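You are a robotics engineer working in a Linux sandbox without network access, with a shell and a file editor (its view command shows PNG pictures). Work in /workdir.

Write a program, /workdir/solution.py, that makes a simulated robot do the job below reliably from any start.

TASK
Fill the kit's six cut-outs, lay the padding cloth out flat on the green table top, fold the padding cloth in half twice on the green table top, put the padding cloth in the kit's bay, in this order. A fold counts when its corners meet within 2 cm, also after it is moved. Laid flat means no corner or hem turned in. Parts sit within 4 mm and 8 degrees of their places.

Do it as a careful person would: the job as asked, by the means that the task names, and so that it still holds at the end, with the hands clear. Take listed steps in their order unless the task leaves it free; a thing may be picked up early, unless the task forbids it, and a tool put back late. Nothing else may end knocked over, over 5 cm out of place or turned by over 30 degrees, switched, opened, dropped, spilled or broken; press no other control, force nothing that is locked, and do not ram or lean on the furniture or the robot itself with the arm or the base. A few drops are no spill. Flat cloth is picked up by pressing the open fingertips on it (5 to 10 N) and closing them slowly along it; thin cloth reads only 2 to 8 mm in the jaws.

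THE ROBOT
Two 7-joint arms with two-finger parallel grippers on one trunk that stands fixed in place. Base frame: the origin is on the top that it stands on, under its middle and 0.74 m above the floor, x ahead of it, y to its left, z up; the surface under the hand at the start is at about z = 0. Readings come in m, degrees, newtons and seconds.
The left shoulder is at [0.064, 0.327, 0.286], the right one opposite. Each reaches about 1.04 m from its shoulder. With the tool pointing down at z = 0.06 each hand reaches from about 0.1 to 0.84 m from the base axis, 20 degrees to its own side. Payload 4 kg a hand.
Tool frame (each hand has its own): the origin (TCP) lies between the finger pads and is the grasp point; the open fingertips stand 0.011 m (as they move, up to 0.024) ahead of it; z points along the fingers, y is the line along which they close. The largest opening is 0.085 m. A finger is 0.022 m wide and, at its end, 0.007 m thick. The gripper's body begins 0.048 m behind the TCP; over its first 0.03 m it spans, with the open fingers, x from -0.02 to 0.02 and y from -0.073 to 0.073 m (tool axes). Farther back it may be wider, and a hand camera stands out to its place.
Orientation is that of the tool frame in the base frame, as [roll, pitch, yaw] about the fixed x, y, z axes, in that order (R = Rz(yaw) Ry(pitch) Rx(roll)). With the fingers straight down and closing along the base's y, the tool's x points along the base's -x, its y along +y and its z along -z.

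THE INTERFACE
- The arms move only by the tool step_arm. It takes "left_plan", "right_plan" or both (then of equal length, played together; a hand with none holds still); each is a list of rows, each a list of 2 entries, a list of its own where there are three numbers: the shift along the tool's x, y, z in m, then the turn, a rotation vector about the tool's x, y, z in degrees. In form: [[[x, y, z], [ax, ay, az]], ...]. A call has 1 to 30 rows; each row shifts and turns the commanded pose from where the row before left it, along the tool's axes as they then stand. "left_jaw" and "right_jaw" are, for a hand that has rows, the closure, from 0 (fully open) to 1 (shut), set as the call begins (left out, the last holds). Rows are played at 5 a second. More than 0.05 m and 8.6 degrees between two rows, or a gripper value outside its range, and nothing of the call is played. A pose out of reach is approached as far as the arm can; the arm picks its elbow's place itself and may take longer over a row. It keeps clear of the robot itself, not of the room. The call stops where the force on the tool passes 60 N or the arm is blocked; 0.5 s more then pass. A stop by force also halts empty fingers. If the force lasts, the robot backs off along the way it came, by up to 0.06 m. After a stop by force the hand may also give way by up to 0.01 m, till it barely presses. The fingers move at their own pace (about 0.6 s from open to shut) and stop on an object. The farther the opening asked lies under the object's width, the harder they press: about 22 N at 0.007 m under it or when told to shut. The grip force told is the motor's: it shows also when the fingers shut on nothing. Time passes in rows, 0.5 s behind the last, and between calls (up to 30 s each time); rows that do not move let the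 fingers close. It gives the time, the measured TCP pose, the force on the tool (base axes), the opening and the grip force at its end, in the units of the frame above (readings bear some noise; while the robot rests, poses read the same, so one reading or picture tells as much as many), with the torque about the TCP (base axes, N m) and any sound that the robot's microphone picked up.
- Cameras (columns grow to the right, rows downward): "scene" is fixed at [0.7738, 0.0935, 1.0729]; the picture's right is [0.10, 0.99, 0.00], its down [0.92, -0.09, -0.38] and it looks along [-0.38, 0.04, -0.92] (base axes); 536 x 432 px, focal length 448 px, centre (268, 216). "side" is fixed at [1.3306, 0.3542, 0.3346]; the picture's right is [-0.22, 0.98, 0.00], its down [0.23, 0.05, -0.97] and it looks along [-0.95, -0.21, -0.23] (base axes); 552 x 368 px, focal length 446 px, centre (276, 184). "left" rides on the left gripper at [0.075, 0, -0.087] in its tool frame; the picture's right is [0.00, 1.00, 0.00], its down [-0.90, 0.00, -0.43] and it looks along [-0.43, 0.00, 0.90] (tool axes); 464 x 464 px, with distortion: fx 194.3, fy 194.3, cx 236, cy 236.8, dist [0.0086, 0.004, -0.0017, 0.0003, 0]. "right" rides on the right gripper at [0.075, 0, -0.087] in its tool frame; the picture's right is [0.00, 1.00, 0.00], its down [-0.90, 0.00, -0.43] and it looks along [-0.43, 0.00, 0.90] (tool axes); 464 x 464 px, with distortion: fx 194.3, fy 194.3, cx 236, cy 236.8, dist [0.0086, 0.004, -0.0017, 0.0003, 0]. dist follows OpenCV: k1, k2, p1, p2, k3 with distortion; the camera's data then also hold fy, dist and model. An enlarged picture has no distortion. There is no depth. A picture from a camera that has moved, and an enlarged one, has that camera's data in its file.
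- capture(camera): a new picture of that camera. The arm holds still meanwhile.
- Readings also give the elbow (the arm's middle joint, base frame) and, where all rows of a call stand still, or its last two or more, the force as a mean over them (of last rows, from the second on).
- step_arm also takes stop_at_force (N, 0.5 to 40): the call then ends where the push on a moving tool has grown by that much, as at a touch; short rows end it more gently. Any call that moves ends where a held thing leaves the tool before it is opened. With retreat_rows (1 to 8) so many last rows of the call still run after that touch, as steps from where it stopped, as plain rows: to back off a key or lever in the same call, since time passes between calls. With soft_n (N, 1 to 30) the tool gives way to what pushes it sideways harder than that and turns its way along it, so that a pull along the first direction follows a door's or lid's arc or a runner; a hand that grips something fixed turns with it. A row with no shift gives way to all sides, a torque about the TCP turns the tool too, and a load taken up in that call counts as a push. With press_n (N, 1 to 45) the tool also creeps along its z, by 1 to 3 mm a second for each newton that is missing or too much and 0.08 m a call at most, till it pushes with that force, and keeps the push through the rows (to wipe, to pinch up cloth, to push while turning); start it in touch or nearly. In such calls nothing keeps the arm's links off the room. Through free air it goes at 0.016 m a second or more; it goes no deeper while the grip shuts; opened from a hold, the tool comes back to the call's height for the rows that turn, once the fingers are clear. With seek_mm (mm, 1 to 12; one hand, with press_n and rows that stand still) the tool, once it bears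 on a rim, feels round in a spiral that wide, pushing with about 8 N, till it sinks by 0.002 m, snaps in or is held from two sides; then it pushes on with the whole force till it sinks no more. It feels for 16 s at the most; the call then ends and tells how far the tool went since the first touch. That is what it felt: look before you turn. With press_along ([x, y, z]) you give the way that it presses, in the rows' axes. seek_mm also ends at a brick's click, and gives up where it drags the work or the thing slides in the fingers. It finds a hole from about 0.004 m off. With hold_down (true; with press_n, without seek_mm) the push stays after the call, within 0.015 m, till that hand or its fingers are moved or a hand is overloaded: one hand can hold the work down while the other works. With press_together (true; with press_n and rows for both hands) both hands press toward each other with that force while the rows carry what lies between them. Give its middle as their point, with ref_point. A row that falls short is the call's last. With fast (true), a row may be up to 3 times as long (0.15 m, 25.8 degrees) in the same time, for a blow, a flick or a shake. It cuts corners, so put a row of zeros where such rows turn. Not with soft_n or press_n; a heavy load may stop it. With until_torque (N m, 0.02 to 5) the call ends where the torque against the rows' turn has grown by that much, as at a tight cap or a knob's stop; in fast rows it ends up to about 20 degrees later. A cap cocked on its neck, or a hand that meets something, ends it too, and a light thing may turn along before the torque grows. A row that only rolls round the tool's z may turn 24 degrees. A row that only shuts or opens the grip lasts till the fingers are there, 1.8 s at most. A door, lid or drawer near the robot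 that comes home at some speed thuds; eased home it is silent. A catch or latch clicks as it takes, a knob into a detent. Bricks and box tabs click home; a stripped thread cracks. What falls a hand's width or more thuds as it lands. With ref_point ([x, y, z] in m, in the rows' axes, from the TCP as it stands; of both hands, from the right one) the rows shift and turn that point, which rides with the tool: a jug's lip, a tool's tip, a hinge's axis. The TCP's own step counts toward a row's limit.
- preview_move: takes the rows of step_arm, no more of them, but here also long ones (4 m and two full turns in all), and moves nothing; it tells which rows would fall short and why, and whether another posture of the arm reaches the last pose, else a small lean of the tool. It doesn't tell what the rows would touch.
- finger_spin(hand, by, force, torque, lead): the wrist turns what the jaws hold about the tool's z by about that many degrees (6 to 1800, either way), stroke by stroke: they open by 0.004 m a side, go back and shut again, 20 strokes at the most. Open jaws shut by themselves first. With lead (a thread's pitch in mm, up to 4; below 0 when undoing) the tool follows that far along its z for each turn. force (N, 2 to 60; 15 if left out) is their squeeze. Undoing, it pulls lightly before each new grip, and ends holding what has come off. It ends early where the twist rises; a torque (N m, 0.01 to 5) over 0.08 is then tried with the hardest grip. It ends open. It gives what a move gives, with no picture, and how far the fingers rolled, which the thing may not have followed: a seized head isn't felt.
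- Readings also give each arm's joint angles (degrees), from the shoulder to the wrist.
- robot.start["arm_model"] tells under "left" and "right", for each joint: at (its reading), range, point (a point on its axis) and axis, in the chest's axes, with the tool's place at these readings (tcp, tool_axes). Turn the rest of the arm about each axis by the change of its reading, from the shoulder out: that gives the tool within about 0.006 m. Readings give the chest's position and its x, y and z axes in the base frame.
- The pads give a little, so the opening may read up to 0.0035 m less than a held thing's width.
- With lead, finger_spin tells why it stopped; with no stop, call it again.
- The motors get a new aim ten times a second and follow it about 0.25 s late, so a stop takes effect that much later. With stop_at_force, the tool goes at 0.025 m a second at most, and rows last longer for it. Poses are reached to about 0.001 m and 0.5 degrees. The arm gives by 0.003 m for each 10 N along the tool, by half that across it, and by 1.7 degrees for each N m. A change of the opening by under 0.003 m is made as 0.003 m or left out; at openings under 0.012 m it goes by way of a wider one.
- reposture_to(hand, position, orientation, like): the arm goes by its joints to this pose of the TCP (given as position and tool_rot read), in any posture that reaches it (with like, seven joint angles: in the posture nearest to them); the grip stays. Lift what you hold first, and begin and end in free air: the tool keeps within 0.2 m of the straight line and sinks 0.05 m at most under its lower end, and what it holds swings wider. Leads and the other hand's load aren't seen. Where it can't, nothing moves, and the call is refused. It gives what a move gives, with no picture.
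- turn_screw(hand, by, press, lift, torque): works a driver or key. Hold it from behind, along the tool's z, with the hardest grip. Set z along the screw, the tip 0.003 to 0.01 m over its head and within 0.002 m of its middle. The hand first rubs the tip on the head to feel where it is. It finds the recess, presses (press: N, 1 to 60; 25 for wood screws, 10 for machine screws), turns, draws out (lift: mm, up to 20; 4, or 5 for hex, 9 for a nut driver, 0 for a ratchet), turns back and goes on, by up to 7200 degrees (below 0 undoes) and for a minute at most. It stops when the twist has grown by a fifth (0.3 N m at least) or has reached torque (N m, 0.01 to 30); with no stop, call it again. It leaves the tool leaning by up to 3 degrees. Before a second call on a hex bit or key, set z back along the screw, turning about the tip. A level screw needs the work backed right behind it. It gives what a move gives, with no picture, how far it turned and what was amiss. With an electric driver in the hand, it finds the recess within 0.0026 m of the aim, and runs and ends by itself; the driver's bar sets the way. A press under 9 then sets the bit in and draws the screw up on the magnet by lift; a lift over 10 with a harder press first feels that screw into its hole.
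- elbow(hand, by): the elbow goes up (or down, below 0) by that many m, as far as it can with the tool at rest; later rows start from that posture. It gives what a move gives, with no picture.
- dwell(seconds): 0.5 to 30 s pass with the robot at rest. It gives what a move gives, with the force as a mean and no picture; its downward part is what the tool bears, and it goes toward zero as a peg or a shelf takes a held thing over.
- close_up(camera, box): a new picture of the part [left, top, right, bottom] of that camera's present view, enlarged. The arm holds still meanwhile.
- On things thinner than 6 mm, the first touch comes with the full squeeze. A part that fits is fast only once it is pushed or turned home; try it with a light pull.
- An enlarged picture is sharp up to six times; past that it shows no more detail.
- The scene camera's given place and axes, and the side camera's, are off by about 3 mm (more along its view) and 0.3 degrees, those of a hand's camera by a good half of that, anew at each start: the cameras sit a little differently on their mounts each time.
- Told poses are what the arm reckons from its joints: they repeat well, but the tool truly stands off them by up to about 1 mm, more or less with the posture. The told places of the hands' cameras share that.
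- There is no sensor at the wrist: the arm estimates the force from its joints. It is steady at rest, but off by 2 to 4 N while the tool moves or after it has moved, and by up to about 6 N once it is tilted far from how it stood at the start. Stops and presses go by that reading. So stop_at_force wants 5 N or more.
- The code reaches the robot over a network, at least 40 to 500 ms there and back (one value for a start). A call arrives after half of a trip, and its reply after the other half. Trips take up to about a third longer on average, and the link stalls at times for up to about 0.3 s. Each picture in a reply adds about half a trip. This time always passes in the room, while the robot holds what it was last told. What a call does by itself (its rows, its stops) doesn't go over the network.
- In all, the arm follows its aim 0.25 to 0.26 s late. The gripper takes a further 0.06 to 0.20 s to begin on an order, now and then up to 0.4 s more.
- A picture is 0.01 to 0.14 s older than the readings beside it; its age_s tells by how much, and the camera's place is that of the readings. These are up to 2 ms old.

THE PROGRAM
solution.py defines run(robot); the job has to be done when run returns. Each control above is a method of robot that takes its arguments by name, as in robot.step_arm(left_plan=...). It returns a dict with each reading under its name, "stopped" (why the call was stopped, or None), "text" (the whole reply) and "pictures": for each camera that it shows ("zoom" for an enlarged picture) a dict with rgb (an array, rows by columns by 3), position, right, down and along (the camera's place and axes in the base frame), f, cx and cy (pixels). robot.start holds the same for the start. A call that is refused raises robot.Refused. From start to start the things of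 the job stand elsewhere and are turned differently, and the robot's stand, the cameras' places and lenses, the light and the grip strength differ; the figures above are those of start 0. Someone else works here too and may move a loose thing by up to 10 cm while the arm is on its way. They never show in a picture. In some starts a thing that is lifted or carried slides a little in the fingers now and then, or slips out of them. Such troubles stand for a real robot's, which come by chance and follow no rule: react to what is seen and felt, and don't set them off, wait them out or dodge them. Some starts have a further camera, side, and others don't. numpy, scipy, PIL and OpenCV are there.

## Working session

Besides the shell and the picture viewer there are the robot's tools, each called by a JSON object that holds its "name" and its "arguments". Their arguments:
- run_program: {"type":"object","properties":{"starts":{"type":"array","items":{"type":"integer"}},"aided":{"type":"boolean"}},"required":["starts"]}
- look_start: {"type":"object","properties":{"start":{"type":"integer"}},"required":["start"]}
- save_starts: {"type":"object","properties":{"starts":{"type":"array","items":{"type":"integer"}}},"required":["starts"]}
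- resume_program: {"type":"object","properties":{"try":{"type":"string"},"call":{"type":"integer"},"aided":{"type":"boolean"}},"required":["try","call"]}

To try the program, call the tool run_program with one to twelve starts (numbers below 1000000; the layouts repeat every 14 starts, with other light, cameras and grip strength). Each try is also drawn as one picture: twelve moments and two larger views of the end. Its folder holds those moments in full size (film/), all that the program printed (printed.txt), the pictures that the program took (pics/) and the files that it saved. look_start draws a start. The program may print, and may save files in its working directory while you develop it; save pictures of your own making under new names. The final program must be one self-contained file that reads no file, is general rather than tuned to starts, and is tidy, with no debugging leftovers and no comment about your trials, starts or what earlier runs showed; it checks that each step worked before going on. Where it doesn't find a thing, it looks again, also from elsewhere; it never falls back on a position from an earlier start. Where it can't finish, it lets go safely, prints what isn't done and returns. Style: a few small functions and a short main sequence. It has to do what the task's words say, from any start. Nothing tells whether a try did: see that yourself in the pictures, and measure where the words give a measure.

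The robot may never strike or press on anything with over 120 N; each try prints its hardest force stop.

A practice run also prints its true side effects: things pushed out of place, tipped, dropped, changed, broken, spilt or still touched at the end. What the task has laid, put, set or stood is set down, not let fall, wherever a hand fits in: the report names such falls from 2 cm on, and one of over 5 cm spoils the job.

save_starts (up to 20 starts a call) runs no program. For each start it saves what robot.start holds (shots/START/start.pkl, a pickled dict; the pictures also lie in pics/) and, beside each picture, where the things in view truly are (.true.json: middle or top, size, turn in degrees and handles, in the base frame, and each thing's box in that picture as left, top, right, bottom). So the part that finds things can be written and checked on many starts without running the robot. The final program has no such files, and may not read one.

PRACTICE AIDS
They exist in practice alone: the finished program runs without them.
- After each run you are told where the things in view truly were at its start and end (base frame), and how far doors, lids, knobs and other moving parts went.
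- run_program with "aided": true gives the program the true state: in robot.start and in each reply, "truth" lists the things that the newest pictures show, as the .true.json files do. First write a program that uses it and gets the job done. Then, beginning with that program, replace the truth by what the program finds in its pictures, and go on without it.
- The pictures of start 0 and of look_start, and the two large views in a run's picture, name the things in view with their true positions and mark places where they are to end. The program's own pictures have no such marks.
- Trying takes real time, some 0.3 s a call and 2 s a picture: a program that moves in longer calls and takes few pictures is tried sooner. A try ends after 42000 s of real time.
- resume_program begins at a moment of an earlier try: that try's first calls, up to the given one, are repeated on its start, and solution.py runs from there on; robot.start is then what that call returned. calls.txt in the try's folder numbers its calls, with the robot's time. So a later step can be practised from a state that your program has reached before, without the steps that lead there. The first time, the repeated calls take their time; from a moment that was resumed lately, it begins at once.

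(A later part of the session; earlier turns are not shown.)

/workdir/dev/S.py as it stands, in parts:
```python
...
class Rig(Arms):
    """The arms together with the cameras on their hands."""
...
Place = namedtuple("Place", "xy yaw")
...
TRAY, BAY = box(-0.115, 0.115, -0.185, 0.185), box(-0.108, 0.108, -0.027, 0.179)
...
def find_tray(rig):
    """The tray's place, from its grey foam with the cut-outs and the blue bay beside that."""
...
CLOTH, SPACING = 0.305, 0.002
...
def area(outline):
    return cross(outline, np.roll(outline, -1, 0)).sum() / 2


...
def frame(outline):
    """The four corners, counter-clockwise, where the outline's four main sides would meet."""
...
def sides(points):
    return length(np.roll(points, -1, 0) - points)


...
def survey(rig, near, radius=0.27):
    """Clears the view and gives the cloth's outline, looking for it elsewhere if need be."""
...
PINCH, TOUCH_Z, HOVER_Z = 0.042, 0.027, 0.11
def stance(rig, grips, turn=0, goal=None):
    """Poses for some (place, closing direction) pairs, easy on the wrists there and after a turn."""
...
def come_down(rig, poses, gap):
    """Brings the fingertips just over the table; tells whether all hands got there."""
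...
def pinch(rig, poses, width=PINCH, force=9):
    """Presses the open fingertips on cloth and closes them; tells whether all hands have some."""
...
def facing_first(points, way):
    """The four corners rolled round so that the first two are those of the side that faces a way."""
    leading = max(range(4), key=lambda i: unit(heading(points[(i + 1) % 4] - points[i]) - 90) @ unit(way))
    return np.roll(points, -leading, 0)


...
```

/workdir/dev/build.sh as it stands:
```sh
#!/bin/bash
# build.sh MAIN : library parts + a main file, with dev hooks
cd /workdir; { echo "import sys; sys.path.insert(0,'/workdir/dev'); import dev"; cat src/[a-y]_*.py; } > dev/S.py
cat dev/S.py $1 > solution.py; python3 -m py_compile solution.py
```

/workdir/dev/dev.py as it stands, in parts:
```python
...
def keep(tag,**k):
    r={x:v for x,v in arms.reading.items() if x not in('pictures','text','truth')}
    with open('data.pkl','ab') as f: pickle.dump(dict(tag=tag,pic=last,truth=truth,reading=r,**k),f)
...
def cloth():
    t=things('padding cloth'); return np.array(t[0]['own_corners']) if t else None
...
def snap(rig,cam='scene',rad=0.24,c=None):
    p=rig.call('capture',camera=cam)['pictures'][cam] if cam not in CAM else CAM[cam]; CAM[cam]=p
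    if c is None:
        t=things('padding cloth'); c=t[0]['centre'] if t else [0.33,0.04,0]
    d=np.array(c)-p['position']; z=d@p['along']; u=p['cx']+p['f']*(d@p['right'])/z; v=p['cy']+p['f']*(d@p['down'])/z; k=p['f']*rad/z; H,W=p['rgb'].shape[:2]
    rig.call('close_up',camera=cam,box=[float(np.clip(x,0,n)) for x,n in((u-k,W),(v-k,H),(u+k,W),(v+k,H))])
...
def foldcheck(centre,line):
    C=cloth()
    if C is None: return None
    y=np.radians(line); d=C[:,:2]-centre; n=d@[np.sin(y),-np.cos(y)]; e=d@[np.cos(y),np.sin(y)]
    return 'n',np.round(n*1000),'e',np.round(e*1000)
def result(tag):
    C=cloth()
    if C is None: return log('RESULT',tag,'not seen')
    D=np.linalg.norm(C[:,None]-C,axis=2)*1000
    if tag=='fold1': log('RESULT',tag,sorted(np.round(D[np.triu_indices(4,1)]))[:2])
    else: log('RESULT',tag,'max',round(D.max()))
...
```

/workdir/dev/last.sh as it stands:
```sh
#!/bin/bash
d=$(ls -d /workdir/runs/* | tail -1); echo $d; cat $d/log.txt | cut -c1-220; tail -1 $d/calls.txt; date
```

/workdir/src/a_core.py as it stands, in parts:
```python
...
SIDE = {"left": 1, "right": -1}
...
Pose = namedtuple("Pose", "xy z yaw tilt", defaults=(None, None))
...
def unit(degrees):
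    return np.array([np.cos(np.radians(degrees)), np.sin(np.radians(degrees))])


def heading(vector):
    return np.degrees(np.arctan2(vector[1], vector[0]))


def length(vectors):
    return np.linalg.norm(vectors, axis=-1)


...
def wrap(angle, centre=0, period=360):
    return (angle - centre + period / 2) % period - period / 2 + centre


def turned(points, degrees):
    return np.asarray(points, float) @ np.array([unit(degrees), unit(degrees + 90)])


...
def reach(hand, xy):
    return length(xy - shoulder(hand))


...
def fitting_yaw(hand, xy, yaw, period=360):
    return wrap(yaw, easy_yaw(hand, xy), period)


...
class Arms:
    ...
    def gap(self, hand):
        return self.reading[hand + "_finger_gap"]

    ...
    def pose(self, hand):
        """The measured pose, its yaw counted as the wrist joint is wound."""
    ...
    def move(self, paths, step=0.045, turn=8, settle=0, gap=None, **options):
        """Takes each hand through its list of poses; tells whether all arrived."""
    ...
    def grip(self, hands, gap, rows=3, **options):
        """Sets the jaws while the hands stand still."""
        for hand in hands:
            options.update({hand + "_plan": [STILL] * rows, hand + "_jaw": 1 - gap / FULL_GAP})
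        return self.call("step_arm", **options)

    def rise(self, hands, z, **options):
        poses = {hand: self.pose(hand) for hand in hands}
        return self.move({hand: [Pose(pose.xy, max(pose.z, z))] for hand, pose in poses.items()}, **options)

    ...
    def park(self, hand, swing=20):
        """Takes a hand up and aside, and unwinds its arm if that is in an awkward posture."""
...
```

```bash
cd /workdir && dev/last.sh | cut -c1-170; python3 dev/vw.py 5 310 cloth,peek '055_start1'
```

```text
/workdir/runs/055_start1
  444   # start (122 -42 11) (148 -332 18) (433 -353 6) (422 -50 13) open 0.97 top 0.018 sides [290 287 303 301] diag [440 393]
  444 {left:[[0.3765 0.213 ] 0.027 224.3 None] right:[[0.4893 0.0955] 0.027 226.3 None]}
  458 down True
  461 0.041 True 0.1578 0.0392 0.0392
  462 0.034 True 0.147 0.0323 0.0319
  464 0.027 True 0.1428 0.0253 0.0249
  465 0.02 True 0.135 0.02 0.0161
  466 0.013 True 0.1296 0.0112 0.0112
  468 0.006 True 0.1253 0.0053 0.0053
  470   # pinched (132 -40 11) (152 -332 18) (443 -313 5) (429 -91 10) open 0.87 top 0.018 sides [292 292 222 301] diag [413 367]
  470 0.0024 0.0024
  477    short left 0.01869 [ 0.1605 -0.037   0.338 ] 225 at [  0.1765  -0.0278   0.3351 229.8823   2.4035   1.7671] [52.2 9.6 -20.7 91.4 0.6 78.6 -122.6]
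  477 lay False 0.0024 0.0024
  477   # laid (112 -106 50) (49 -265 71) (71 -280 253) (114 -148 264) open 0.16 top 0.333 sides [172 184 140 218] diag [270 235]
  480   # ironed (123 -107 2) (47 -264 2) (69 -339 6) (170 -178 5) open 0.29 top 0.057 sides [175 78 190 85] diag [238 150]
  482   # risen (123 -107 2) (47 -264 2) (69 -339 6) (170 -178 5) open 0.29 top 0.057 sides [175 78 190 85] diag [238 150]
  502   # start (123 -107 2) (47 -264 2) (69 -339 6) (170 -178 5) open 0.29 top 0.057 sides [175 78 190 85] diag [238 150]
  502 {left:[[ 0.1435 -0.0718] 0.027 39.39 None] right:[[ 0.1753 -0.1654] 0.027 182.9 None]}
  511    short right 0.2504 [ 0.1753 -0.1654  0.11  ] 182.9 at [  0.1938  -0.1624   0.3597 182.5897  18.0759  24.5502] [38.6 9.8 -16.2 94.3 2 106.8 -52.6]
  512    short left 0.03741 [ 0.1435 -0.0718  0.067 ] 39.39 at [ 0.1444 -0.0719  0.1044 39.0997 -0.2813  0.0291] [48.8 37.2 -43.5 109.1 34.8 47.6 29.9]
  512    short right 0.2828 [ 0.1753 -0.1654  0.067 ] 182.9 at [  0.1929  -0.1632   0.3492 182.8652  17.8556  24.0631] [38.4 9.6 -16.2 96.2 1.8 104.5 -52.2]
  512 down False
  514 0.041 True 0.09715 0.0407 0.0416
  515    stopped: stopped in row 2 (left hand): the arm was blocked (forearm on the other arm); the commanded pose is now the measured one
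  515 0.034 False 0.09699 0.0341 0.0343
  516 0.027 True 0.09313 0.0268 0.0264
  517    stopped: stopped in row 2 (left hand): the arm was blocked (forearm on the other arm); the commanded pose is now the measured one
  517 0.02 False 0.09278 0.02 0.0205
  518    stopped: stopped in row 2 (left hand): the arm was blocked (forearm on the other arm); the commanded pose is now the measured one
  518 0.013 False 0.09262 0.0128 0.0132
  519    stopped: stopped in row 2 (left hand): the arm was blocked (forearm on the other arm); the commanded pose is now the measured one
  519 0.006 False 0.08944 0.0055 0.0068
  521   # pinched (123 -107 2) (47 -264 2) (69 -339 6) (170 -178 5) open 0.29 top 0.057 sides [175 78 190 85] diag [238 150]
  521 0 0
  523    stopped: stopped in row 2 (left hand): the arm was blocked (arm near the other arm); the commanded pose is now the measured one
  523 lay False 0 0
  523   # laid (123 -107 2) (47 -264 2) (69 -339 6) (170 -178 5) open 0.29 top 0.057 sides [175 78 190 85] diag [238 150]
  526   # ironed (123 -107 2) (47 -264 2) (69 -339 6) (170 -178 5) open 0.29 top 0.057 sides [175 78 190 85] diag [238 150]
  526   # risen (123 -107 2) (47 -264 2) (69 -339 6) (170 -178 5) open 0.29 top 0.057 sides [175 78 190 85] diag [238 150]
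  547   # start (123 -107 2) (47 -264 2) (69 -339 6) (170 -178 5) open 0.29 top 0.057 sides [175 78 190 85] diag [238 150]
  547 {left:[[ 0.234  -0.0242] 0.027 263.4 None] right:[[ 0.2398 -0.1444] 0.027 189.8 None]}
  562 down True
  565 0.041 True 0.1136 0.0385 0.04
  566 0.034 True 0.1064 0.0372 0.0337
  568 0.027 True 0.1006 0.0244 0.0264
  569 0.02 True 0.09679 0.0176 0.018
  570 0.013 True 0.09386 0.0099 0.0121
  571 0.006 True 0.09005 0.0044 0.0117
  574   # pinched (119 -105 2) (64 -248 4) (97 -315 4) (159 -193 1) open 0.25 top 0.051 sides [154 74 137 97] diag [211 110]
  574 0.0033 0.0064
  577    stopped: stopped in row 13 (left hand): the arm was blocked (hand on the other arm); the commanded pose is now the measured one
  577 lay False 0.0033 0.0064
  577   # laid (111 -187 33) (59 -242 236) (110 -275 193) (153 -173 226) open 0.16 top 0.27 sides [216 74 116 198] diag [182 117]
  580   # ironed (106 -197 1) (62 -278 1) (-11 -344 2) (156 -212 4) open 0.26 top 0.058 sides [93 98 212 52] diag [188 115]
  581   # risen (106 -197 1) (62 -278 1) (-11 -344 2) (156 -212 4) open 0.26 top 0.058 sides [93 98 212 52] diag [188 115]
  600   # end (106 -197 1) (62 -278 1) (-11 -344 2) (156 -212 4) open 0.26 top 0.058 sides [93 98 212 52] diag [188 115]
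340 600.5 s close_up
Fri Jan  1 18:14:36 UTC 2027
```

View /workdir/dev/m1.png

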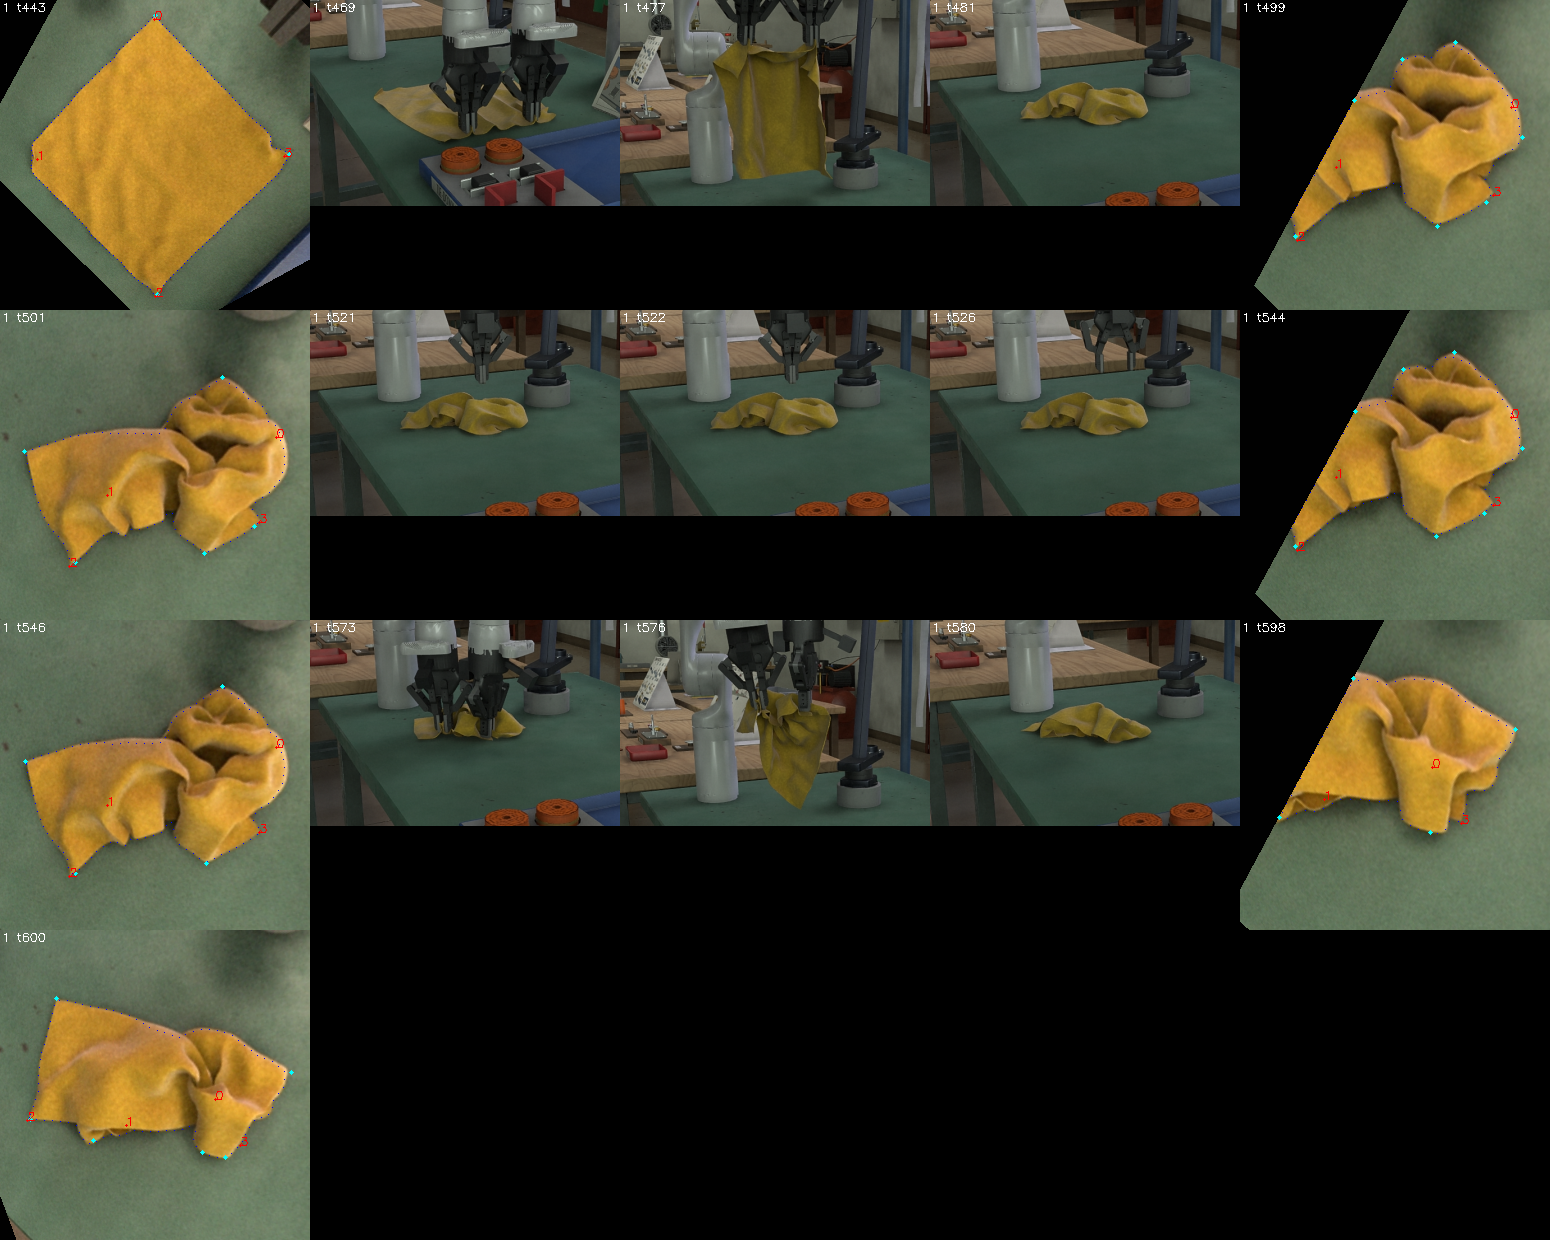

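```bash
cd /workdir && cat > dev/x10.py <<'E'

def side(rig,r=0.2,c=None):
    dev.snap(rig,'side',r,c); dev.keep('peek')
def v_lay(rig,work,o,way,back,half=0.09):
    a,b,c,d=facing_first(frame(o),way); e=unit(heading(b-a)); f=unit(heading(e)-90); m=(a+b)/2-0.051*f
    sg=1 if abs(wrap(way-work.yaw))<90 else -1
    P=stance(rig,{h:(m+SIDE[h]*sg*half*e,heading(f)) for h in SIDE})
    dev.log('pinch',pinch(rig,P,0.048,7)); side(rig)
    W=unit(way); u0=work.xy-(CLOTH/2+0.03)*W; turn=wrap(way-heading(f))
    held={h:rig.pose(h) for h in SIDE}; centre=np.mean([p.xy for p in held.values()],0)
    def through(stops,**k):
        return rig.move({h:[Pose(xy+turned(p.xy-centre,turn*s),z,p.yaw+turn*s) for xy,z,s in stops] for h,p in held.items()},**k)
    top=0.29
    through([(centre+(u0-centre)*s,top*hh,s) for s,hh in ((0.02,0.3),(0.2,0.6),(0.4,0.9),(0.6,1),(1,1))],step=0.025,settle=5); dev.cl('hang'); side(rig)
    through([(u0+x*W,z,1) for x,z in ((0.03,0.255),(0.1,0.195),(0.18,0.12),(0.23,0.075))],step=0.02,settle=2); dev.cl('drawn'); side(rig)
    through([(u0+(0.23-back)*W,0.03,1)],step=0.01); dev.cl('down'); side(rig)
    rig.grip(SIDE,0,rows=3,press_n=4)
    rig.move({h:[Pose(rig.pose(h).xy+0.025*W,rig.pose(h).z)] for h in SIDE},step=0.009,gap=0.05,press_n=4,settle=1); dev.cl('ironed'); side(rig)
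    rig.move({h:[Pose(rig.pose(h).xy+(0.03+back)*W,rig.pose(h).z)] for h in SIDE},step=0.012,press_n=4,settle=1); dev.cl('dragged')
    rig.rise(SIDE,HOVER_Z,step=0.02); dev.cl('risen'); side(rig)
def run(robot):
    rig=Rig(robot); dev.RESUMED[0]=True; rig.park('right'); rig.park('left'); dev.snap(rig,'side')
    work=Place(np.array([0.36,0.075]),45)
    for way,back in ((45,0.03),(225,0.015)):
        o=survey(rig,work.xy); dev.cl('start')
        if area(o)<0.08: return
        v_lay(rig,work,o,way,back)
    o=survey(rig,work.xy); dev.cl('end')
E
dev/build.sh dev/x10.py
```

```text
(no output)
```

{"name": "resume_program", "arguments": {"try": "050_start1", "call": 239, "aided": true}}

```text
start 1: the program ran to its end; ended at 559 s after 70 calls; force stops 0; side effects: none; picture: runs/056_start1/film.png
truly, at the start (base frame, m): lashing coil middle [0.487, 0.115, 0.013], turned -172.0 degrees; small cam buckle middle [0.365, 0.107, 0.01], turned 15.0 degrees; edge guard middle [0.468, -0.074, 0.018], turned -124.0 degrees; lashing coil middle [0.368, 0.233, 0.013], turned 60.0 degrees; small cam buckle middle [0.398, 0.024, 0.01], turned 176.0 degrees; edge guard middle [0.591, 0.073, 0.018], turned -91.0 degrees; padding cloth middle [0.121, -0.167, 0.022], its own corners [[0.09, -0.264, 0.007], [0.153, -0.201, 0.002], [0.199, -0.129, 0.001], [0.06, -0.129, 0.001]], 19% lying open; green table top top [0.276, 0.163, 0.0], turned 45.0 degrees; kit's bay top [0.54, 0.365, 0.004], turned 45.0 degrees; leaflet middle [0.347, 0.513, 0.133], turned 50.0 degrees; kit tray middle [0.594, 0.311, 0.012], turned 45.0 degrees
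truly, at the end (base frame, m): lashing coil middle [0.598, 0.213, 0.029], turned 158.0 degrees; small cam buckle middle [0.649, 0.265, 0.026], turned 45.0 degrees; edge guard middle [0.697, 0.312, 0.034], turned 45.0 degrees; lashing coil middle [0.646, 0.165, 0.029], turned 31.0 degrees; small cam buckle middle [0.698, 0.215, 0.026], turned 45.0 degrees; edge guard middle [0.745, 0.263, 0.034], turned 45.0 degrees; padding cloth middle [0.365, 0.077, 0.004], its own corners [[0.171, 0.086, 0.004], [0.373, -0.114, 0.005], [0.583, 0.109, 0.006], [0.322, 0.276, 0.012]], 87% lying open; green table top top [0.276, 0.163, 0.0], turned 45.0 degrees; kit's bay top [0.54, 0.365, 0.004], turned 45.0 degrees
```

```bash
cd /workdir && dev/last.sh | cut -c1-170; python3 dev/vw.py 5 310 cloth,peek '056_start1'
```

```text
/workdir/runs/056_start1
  444   # start (122 -42 11) (148 -332 18) (433 -353 6) (422 -50 13) open 0.97 top 0.018 sides [290 287 303 301] diag [440 393]
  465   pinched [[left 0.002 32.8 [0.3465 0.1932] 134.3] [right 0.002 33.2 [0.473  0.0655] 134.2]]
  465   # pinched (142 -40 11) (161 -328 18) (424 -350 1) (412 -51 7) open 0.87 top 0.019 sides [289 264 299 270] diag [419 374]
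  465 pinch True
  472   # hang (109 -51 17) (96 -330 31) (145 -354 231) (134 -49 243) open 0.1 top 0.282 sides [279 207 305 227] diag [373 353]
  477   # drawn (124 -49 11) (148 -332 19) (388 -346 21) (369 -49 28) open 0.75 top 0.066 sides [285 240 297 246] diag [398 359]
  478   # down (121 -47 11) (148 -333 19) (363 -357 1) (344 -54 23) open 0.73 top 0.027 sides [287 217 305 223] diag [393 341]
  481   # ironed (121 -47 11) (148 -333 19) (368 -360 1) (373 -52 8) open 0.78 top 0.025 sides [287 223 308 253] diag [399 360]
  483   # dragged (159 -49 11) (184 -335 19) (431 -354 1) (410 -54 12) open 0.79 top 0.032 sides [288 248 301 251] diag [409 361]
  485   # risen (159 -49 11) (184 -335 19) (433 -354 1) (413 -51 8) open 0.8 top 0.024 sides [288 251 304 254] diag [411 365]
  502   # start (159 -49 11) (184 -335 19) (433 -354 1) (413 -51 8) open 0.8 top 0.024 sides [288 251 304 254] diag [411 365]
  522   pinched [[left 0.002 32.7 [0.2236 0.0691] 136.6] [right 0.002 32.4 [ 0.3537 -0.0559] 136.3]]
  522   # pinched (173 -55 12) (192 -335 20) (433 -353 3) (413 -49 7) open 0.76 top 0.021 sides [281 242 304 241] diag [396 361]
  522 pinch True
  528   # hang (487 -53 234) (465 -308 244) (502 -363 11) (511 -60 19) open 0.1 top 0.28 sides [256 243 304 216] diag [383 338]
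  533   # drawn (254 -53 19) (234 -327 35) (492 -365 6) (477 -57 10) open 0.75 top 0.066 sides [276 262 308 224] diag [393 364]
  534   # down (255 -75 46) (245 -340 4) (493 -366 6) (477 -57 11) open 0.75 top 0.046 sides [269 249 309 226] diag [378 366]
  537   # ironed (227 -54 6) (231 -346 4) (494 -365 7) (476 -56 12) open 0.83 top 0.027 sides [291 263 310 249] diag [409 379]
  539   # dragged (184 -59 5) (185 -342 4) (489 -335 6) (423 -33 13) open 0.85 top 0.026 sides [283 304 310 241] diag [412 390]
  541   # risen (182 -60 4) (183 -344 5) (489 -335 6) (423 -33 12) open 0.87 top 0.025 sides [284 306 310 243] diag [413 393]
  558   # end (182 -60 4) (183 -344 5) (489 -335 6) (423 -33 12) open 0.87 top 0.025 sides [284 306 310 243] diag [413 393]
309 558.6 s close_up
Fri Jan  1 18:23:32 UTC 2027
```

View /workdir/dev/m1.png

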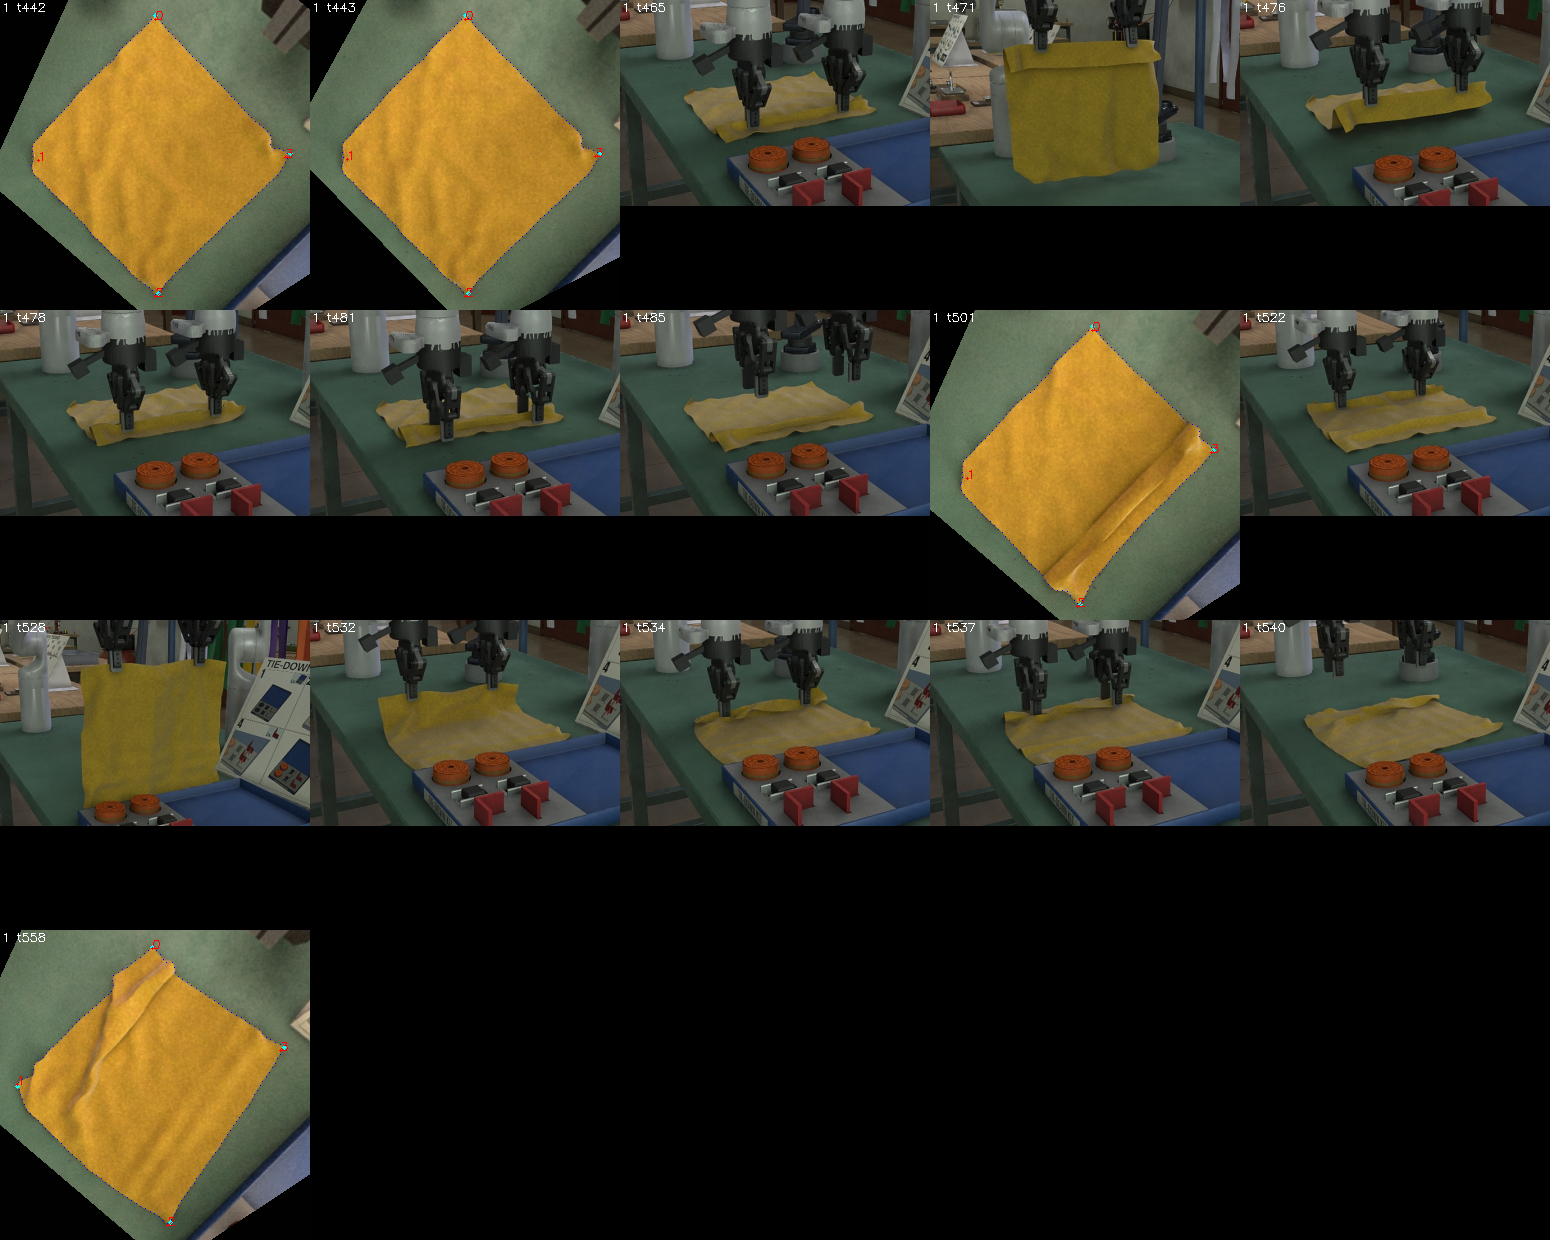

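```bash
cd /workdir && cat > dev/x10.py <<'E'

def side(rig,r=0.2,c=None):
    dev.snap(rig,'side',r,c); dev.keep('peek')
def v_lay(rig,work,o,way,lean,half=0.09):
    a,b,c,d=facing_first(frame(o),way); e=unit(heading(b-a)); f=unit(heading(e)-90); m=(a+b)/2-0.051*f
    sg=1 if abs(wrap(way-work.yaw))<90 else -1
    P=stance(rig,{h:(m+SIDE[h]*sg*half*e,heading(f)) for h in SIDE})
    dev.log('pinch',pinch(rig,P,0.048,7))
    W=unit(way); u0=work.xy-(CLOTH/2+0.02)*W; turn=wrap(way-heading(f))
    held={h:rig.pose(h) for h in SIDE}; centre=np.mean([p.xy for p in held.values()],0)
    def through(stops,tilt=None,**k):
        return rig.move({h:[Pose(xy+turned(p.xy-centre,turn*s),z,p.yaw+turn*s,tilt) for xy,z,s in stops] for h,p in held.items()},**k)
    top=0.29
    through([(centre+(u0-centre)*s,top*hh,s) for s,hh in ((0.02,0.3),(0.2,0.6),(0.4,0.9),(0.6,1),(1,1))],step=0.025,settle=5); dev.cl('hang')
    through([(u0+x*W,z,1) for x,z in ((0.03,0.255),(0.1,0.195),(0.16,0.135))],step=0.02)
    k=0.0235*np.sin(np.radians(lean))
    through([(u0+(0.225-k)*W,0.07,1)],-lean*W,step=0.02,settle=2); dev.cl('drawn'); side(rig)
    through([(u0+(0.245-k)*W,0.03,1)],-lean*W,step=0.01,settle=1); dev.cl('down'); side(rig)
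    through([(u0+0.245*W,0.028,1)],0*W,step=0.01,settle=1); dev.cl('upright')
    rig.grip(SIDE,0,rows=3,press_n=4)
    rig.move({h:[Pose(rig.pose(h).xy+0.03*W,rig.pose(h).z)] for h in SIDE},step=0.011,gap=0.052,press_n=4,settle=1); dev.cl('ironed'); side(rig)
    rig.rise(SIDE,HOVER_Z,step=0.02); dev.cl('risen')
def hem_stretch(rig,a,b,by):
    e=unit(heading(b-a)); n=unit(heading(e)+90); ends=[(a+0.014*e+0.018*n,-e),(b-0.014*e+0.018*n,e)]
    right,left=min((ends,ends[::-1]),key=lambda p:max(reach('right',p[0][0]),reach('left',p[1][0]))+0.5*(p[0][0][1]-p[1][0][1]))
    G={'left':left,'right':right}; P=stance(rig,{h:(G[h][0],heading(e)) for h in G})
    if come_down(rig,P,0):
        rig.grip(SIDE,0,rows=4,press_n=4); dev.cl('pressed')
        rig.move({h:[Pose(P[h].xy+by/2*G[h][1],rig.pose(h).z)] for h in P},step=0.005,press_n=4,settle=1); dev.cl('pulled %.0f'%(by*1000))
    rig.rise(SIDE,HOVER_Z,step=0.02); dev.cl('risen')
def tips(o):
    F=frame(o); return np.array([o[np.argmax(o@unit(heading(q-F.mean(0))))] for q in F])
def run(robot):
    rig=Rig(robot); dev.RESUMED[0]=True; rig.park('right'); rig.park('left'); dev.snap(rig,'side')
    work=Place(np.array([0.35,0.06]),45)
    for way,lean in ((225,35),(45,20)):
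        o=survey(rig,work.xy); dev.cl('start')
        if area(o)<0.07: return
        v_lay(rig,work,o,way,lean)
    for k in range(2):
        o=survey(rig,work.xy); T=tips(o); S=sides(T); i=S.argmin(); dev.log('sides',S*1000,i)
        hem_stretch(rig,T[i],T[(i+1)%4],0.312-S[i]+0.008)
    o=survey(rig,work.xy); dev.cl('end')
E
dev/build.sh dev/x10.py
```

```text
(no output)
```

{"name": "resume_program", "arguments": {"try": "050_start1", "call": 239, "aided": true}}

```text
start 1: the program ran to its end; ended at 627 s after 98 calls; force stops 0; side effects: none; picture: runs/057_start1/film.png
truly, at the start (base frame, m): lashing coil middle [0.487, 0.115, 0.013], turned -172.0 degrees; small cam buckle middle [0.365, 0.107, 0.01], turned 15.0 degrees; edge guard middle [0.468, -0.074, 0.018], turned -124.0 degrees; lashing coil middle [0.368, 0.233, 0.013], turned 60.0 degrees; small cam buckle middle [0.398, 0.024, 0.01], turned 176.0 degrees; edge guard middle [0.591, 0.073, 0.018], turned -91.0 degrees; padding cloth middle [0.121, -0.167, 0.022], its own corners [[0.09, -0.264, 0.007], [0.153, -0.201, 0.002], [0.199, -0.129, 0.001], [0.06, -0.129, 0.001]], 19% lying open; green table top top [0.276, 0.163, 0.0], turned 45.0 degrees; kit's bay top [0.54, 0.365, 0.004], turned 45.0 degrees; leaflet middle [0.347, 0.513, 0.133], turned 50.0 degrees; kit tray middle [0.594, 0.311, 0.012], turned 45.0 degrees
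truly, at the end (base frame, m): lashing coil middle [0.598, 0.213, 0.029], turned 158.0 degrees; small cam buckle middle [0.649, 0.265, 0.026], turned 45.0 degrees; edge guard middle [0.697, 0.312, 0.034], turned 45.0 degrees; lashing coil middle [0.646, 0.165, 0.029], turned 31.0 degrees; small cam buckle middle [0.698, 0.215, 0.026], turned 45.0 degrees; edge guard middle [0.745, 0.263, 0.034], turned 45.0 degrees; padding cloth middle [0.29, 0.034, 0.004], its own corners [[0.093, 0.031, 0.001], [0.312, -0.151, 0.002], [0.489, 0.03, 0.001], [0.215, 0.172, 0.001]], 84% lying open; green table top top [0.276, 0.163, 0.0], turned 45.0 degrees; kit's bay top [0.54, 0.365, 0.004], turned 45.0 degrees
```

```bash
cd /workdir && dev/last.sh | cut -c1-170; python3 dev/vw.py 5 310 cloth,peek '057_start1'
```

```text
/workdir/runs/057_start1
  442   # start (122 -42 11) (148 -332 18) (433 -353 6) (422 -50 13) open 0.97 top 0.018 sides [290 287 303 301] diag [440 393]
  460   pinched [[left 0.002 32.6 [0.1922 0.0442] 136] [right 0.002 32.1 [ 0.3229 -0.0785] 136.2]]
  460   # pinched (135 -45 10) (154 -330 19) (422 -353 4) (406 -47 15) open 0.88 top 0.019 sides [286 269 307 271] diag [421 379]
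  460 pinch True
  466   # hang (461 -54 234) (433 -323 248) (471 -365 11) (485 -74 17) open 0.1 top 0.28 sides [271 244 292 219] diag [383 344]
  471   # drawn (214 -54 29) (214 -339 35) (445 -370 1) (451 -71 1) open 0.74 top 0.064 sides [285 236 299 239] diag [392 360]
  473   # down (186 -54 5) (192 -327 9) (438 -370 1) (449 -67 1) open 0.82 top 0.028 sides [272 249 303 263] diag [404 365]
  475   # upright (185 -56 9) (197 -327 2) (438 -370 1) (449 -67 1) open 0.81 top 0.022 sides [271 245 303 265] diag [403 362]
  478   # ironed (156 -54 10) (179 -333 3) (433 -373 1) (449 -69 1) open 0.9 top 0.016 sides [280 258 304 294] diag [423 378]
  480   # risen (156 -54 10) (179 -333 3) (433 -373 1) (449 -69 1) open 0.9 top 0.016 sides [280 258 304 294] diag [423 378]
  497   # start (156 -54 10) (179 -333 3) (433 -373 1) (449 -69 1) open 0.9 top 0.016 sides [280 258 304 294] diag [423 378]
  518   pinched [[left 0.002 32.5 [0.3663 0.1929] 135.2] [right 0.002 33 [0.4954 0.0675] 135.3]]
  518   # pinched (176 -52 10) (184 -337 4) (420 -372 1) (446 -74 10) open 0.81 top 0.031 sides [285 239 299 271] diag [403 371]
  518 pinch True
  524   # hang (119 -49 47) (93 -325 36) (117 -366 222) (142 -63 208) open 0.11 top 0.281 sides [277 192 305 163] diag [362 317]
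  530   # drawn (193 -64 1) (136 -327 7) (349 -368 11) (344 -64 1) open 0.66 top 0.062 sides [269 217 304 151] diag [341 335]
  532   # down (194 -64 1) (136 -327 7) (357 -366 11) (337 -55 1) open 0.73 top 0.027 sides [269 225 311 143] diag [343 338]
  533   # upright (194 -64 1) (136 -327 7) (359 -363 15) (337 -55 1) open 0.73 top 0.027 sides [269 227 309 143] diag [343 338]
  536   # ironed (194 -60 1) (136 -326 8) (359 -366 13) (339 -55 1) open 0.75 top 0.029 sides [272 226 311 145] diag [347 338]
  538   # risen (194 -60 1) (136 -326 7) (357 -368 1) (339 -55 1) open 0.77 top 0.029 sides [272 225 314 145] diag [349 338]
  553 sides [260.0788 325.9174 200.2234 297.5857] 2
  567   # pressed (194 -57 0) (136 -327 7) (357 -368 1) (339 -56 1) open 0.78 top 0.02 sides [276 225 313 144] diag [351 338]
  570   # pulled 120 (144 -56 1) (124 -325 2) (364 -349 1) (310 -42 1) open 0.8 top 0.018 sides [269 242 312 167] diag [367 339]
  572   # risen (139 -47 1) (124 -325 2) (363 -348 1) (310 -41 1) open 0.8 top 0.018 sides [278 241 312 171] diag [375 339]
  589 sides [241.2768 319.1372 222.8796 309.9015] 2
  603   # pressed (132 -40 0) (124 -325 2) (363 -348 1) (310 -41 1) open 0.81 top 0.016 sides [284 241 312 177] diag [385 339]
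  606   # pulled 97 (88 -42 0) (113 -327 2) (367 -326 1) (276 -32 1) open 0.84 top 0.017 sides [286 254 308 188] diag [398 337]
  607   # risen (88 -44 1) (114 -327 2) (367 -325 1) (274 -30 1) open 0.84 top 0.017 sides [285 253 309 186] diag [396 337]
  626   # end (88 -44 1) (114 -327 2) (367 -325 1) (274 -30 1) open 0.84 top 0.017 sides [285 253 309 186] diag [396 337]
337 626.5 s close_up
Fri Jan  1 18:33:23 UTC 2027
```

View /workdir/dev/m1.png

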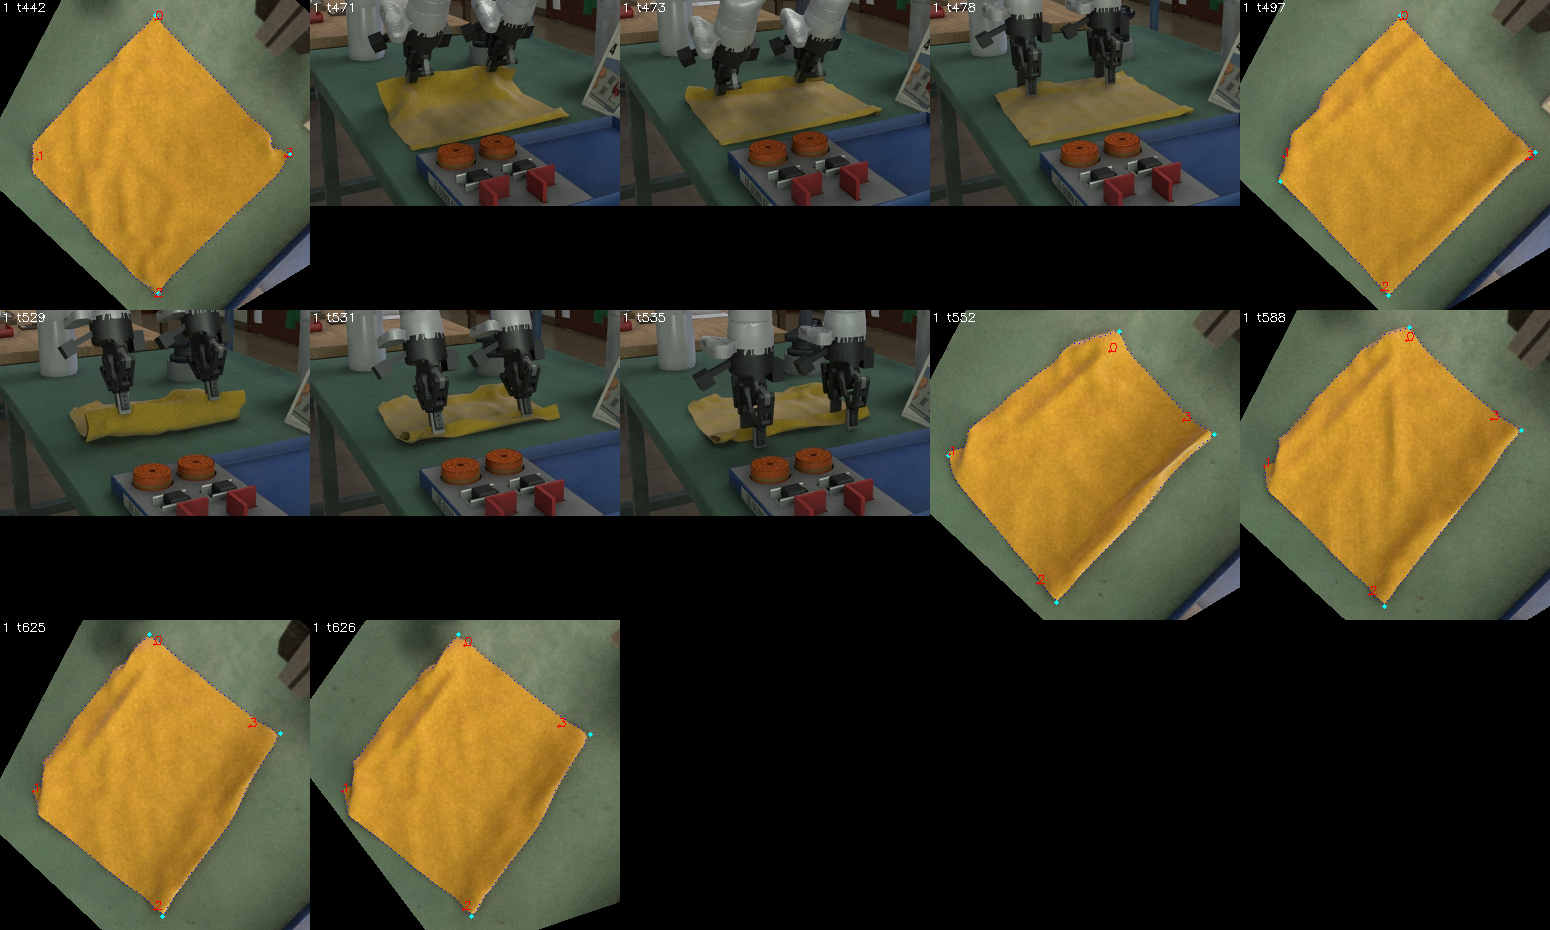

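```bash
cd /workdir && cat > dev/x11.py <<'E'

def side(rig,r=0.14,c=None):
    dev.snap(rig,'side',r,c); dev.keep('peek')
def hem_stretch(rig,a,b,by):
    e=unit(heading(b-a)); n=unit(heading(e)+90); ends=[(a+0.011*e+0.014*n,-e),(b-0.011*e+0.014*n,e)]
    right,left=min((ends,ends[::-1]),key=lambda p:max(reach('right',p[0][0]),reach('left',p[1][0]))+0.5*(p[0][0][1]-p[1][0][1]))
    G={'left':left,'right':right}; P=stance(rig,{h:(G[h][0],heading(e)) for h in G})
    if come_down(rig,P,0):
        rig.grip(SIDE,0,rows=4,press_n=4); dev.cl('pressed')
        rig.move({h:[Pose(P[h].xy+by/2*G[h][1],rig.pose(h).z)] for h in P},step=0.003,press_n=4,settle=2); dev.cl('pulled %.0f'%(by*1000))
    rig.rise(SIDE,0.05,step=0.01); dev.cl('risen')
def tips(o):
    F=frame(o); return np.array([o[np.argmax(o@unit(heading(q-F.mean(0))))] for q in F])
def slow_pinch(rig,P,w=0.047,F=7):
    come_down(rig,P,w); rig.grip(P,w,rows=5,press_n=F)
    for g in np.arange(w-0.007,0.004,-0.007): rig.grip(P,g,rows=2,press_n=F)
    rig.move({h:[rig.pose(h)._replace(z=rig.pose(h).z+0.0022)] for h in P}); rig.grip(P,0,rows=1)
    dev.log('pinched',[(rig.gap(h),rig.reading[h+'_grasp_force']) for h in P]); dev.cl('pinched')
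def lay2(rig,hands,turn,end,depth,floor=0.0,over=0.0):
    held={h:rig.pose(h) for h in hands}; centre=np.mean([p.xy for p in held.values()],0); W=unit(end.yaw)
    def through(stops,**k):
        return rig.move({h:[Pose(xy+turned(p.xy-centre,turn*s),z,p.yaw+turn*s) for xy,z,s in stops] for h,p in held.items()},**k)
    touch=depth+0.013+floor; run=depth-0.03; start=end.xy-(run+0.09)*W if not over else end.xy-(run+0.03)*W
    through([(centre,touch+0.03+over,0)],step=0.015); dev.log('gaps',[rig.gap(h) for h in hands])
    through([(start,touch+0.03+over,1),(start,touch+0.008,1)],step=0.015,settle=4); dev.cl('hang'); side(rig)
    through([(end.xy-run*W,touch-0.015,1),(end.xy-0.5*run*W,0.03+floor+0.55*(depth-0.032),1),(end.xy-0.1*run*W,0.04+floor,1),(end.xy,0.033+floor,1)],step=0.012,settle=1); dev.cl('laid'); side(rig)
    rig.move({h:[Pose(rig.pose(h).xy+0.006*W,rig.pose(h).z)] for h in hands},gap=0.016,settle=3); dev.cl('opened')
    rig.move({h:[Pose(rig.pose(h).xy+0.01*W,0.07+floor)] for h in hands},step=0.01); dev.cl('risen'); side(rig)
def fold2(rig,points,way,half):
    a,b,c,d=facing_first(points,way); centre,line=points.mean(0),heading(b+c-a-d)
    ends=[centre+half*unit(line),centre-half*unit(line)]
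    right,left=min((ends,ends[::-1]),key=lambda p:reach('right',p[0])+reach('left',p[1]))
    dev.log('fold at',centre,line,dev.foldcheck(centre,line))
    slow_pinch(rig,stance(rig,{'left':(left,line+90),'right':(right,line+90)}))
    lay2(rig,SIDE,0,Place(centre+0.09*unit(line-90),line-90),length(a+b-c-d)/4)
def run(robot):
    rig=Rig(robot); dev.RESUMED[0]=True; rig.park('right'); rig.park('left'); dev.snap(rig,'side'); tray=find_tray(rig)
    work=Place(np.array([0.335,0.055]),45)
    o=survey(rig,work.xy); C=dev.cl('start'); T=tips(o); dev.log('sides',sides(T)*1000); k=[length(T-c[:2]).argmin() for c in C]
    for i,j in ((0,1),(3,0),(2,3),(1,2)):
        a,b=(k[i],k[j]) if (k[i]+1)%4==k[j] else (k[j],k[i])
        hem_stretch(rig,T[a],T[b],max(0.315-length(T[a]-T[b]),0)+0.012)
        C=dev.cloth(); 
        for n in range(4): T[k[n]]=C[n,:2]
    o=survey(rig,work.xy); dev.cl('flat'); F=frame(o); dev.log(sides(F)*1000,sides(tips(o))*1000)
    def meas(tag,near,r):
        o=survey(rig,near,r); F=frame(o); dev.cl(tag); dev.result(tag); dev.log('frame',np.round(sides(F)*1000),'calls',dev.N); return F
    fold2(rig,F,45,0.09); F=meas('fold1',work.xy+0.02*unit(45),0.24)
    fold2(rig,F,135,0.052); F=meas('fold2',F.mean(0)+0.02*unit(135),0.2)
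    a,b,c,d=facing_first(F,135); facing=heading(b-a)-90; depth=length(a+b-c-d)/2; xy=(a+b)/2-0.01*unit(facing)
    bay=tray.xy+turned(BAY.mean(0),tray.yaw); pose=Pose(xy,TOUCH_Z,fitting_yaw('left',xy,facing+180)); pose=stance(rig,{'left':(xy,facing)},wrap(tray.yaw-facing),bay)['left']
    slow_pinch(rig,{'left':pose}); side(rig)
    lay2(rig,['left'],wrap(tray.yaw-facing),Place(bay+(depth/2-0.012)*unit(tray.yaw),tray.yaw),depth,0.004,0.03)
    meas('bay',bay,0.2)
E
dev/build.sh dev/x11.py
```

```text
(no output)
```

{"name": "resume_program", "arguments": {"try": "050_start1", "call": 239, "aided": true}}

```text
start 1: the program ran to its end; ended at 693 s after 147 calls; force stops 0; side effects: none; picture: runs/058_start1/film.png
truly, at the start (base frame, m): lashing coil middle [0.487, 0.115, 0.013], turned -172.0 degrees; small cam buckle middle [0.365, 0.107, 0.01], turned 15.0 degrees; edge guard middle [0.468, -0.074, 0.018], turned -124.0 degrees; lashing coil middle [0.368, 0.233, 0.013], turned 60.0 degrees; small cam buckle middle [0.398, 0.024, 0.01], turned 176.0 degrees; edge guard middle [0.591, 0.073, 0.018], turned -91.0 degrees; padding cloth middle [0.121, -0.167, 0.022], its own corners [[0.09, -0.264, 0.007], [0.153, -0.201, 0.002], [0.199, -0.129, 0.001], [0.06, -0.129, 0.001]], 19% lying open; green table top top [0.276, 0.163, 0.0], turned 45.0 degrees; kit's bay top [0.54, 0.365, 0.004], turned 45.0 degrees; leaflet middle [0.347, 0.513, 0.133], turned 50.0 degrees; kit tray middle [0.594, 0.311, 0.012], turned 45.0 degrees
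truly, at the end (base frame, m): lashing coil middle [0.605, 0.224, 0.029], turned 156.0 degrees; small cam buckle middle [0.657, 0.274, 0.026], turned 43.0 degrees; edge guard middle [0.707, 0.32, 0.034], turned 43.0 degrees; lashing coil middle [0.65, 0.174, 0.029], turned 28.0 degrees; small cam buckle middle [0.703, 0.222, 0.026], turned 43.0 degrees; edge guard middle [0.753, 0.269, 0.034], turned 43.0 degrees; padding cloth middle [0.347, 0.089, 0.004], its own corners [[0.184, 0.166, 0.008], [0.392, -0.041, 0.02], [0.404, -0.081, 0.006], [0.206, 0.165, 0.001]], 49% lying open; green table top top [0.276, 0.163, 0.0], turned 45.0 degrees; kit's bay top [0.553, 0.379, 0.004], turned 43.0 degrees
```

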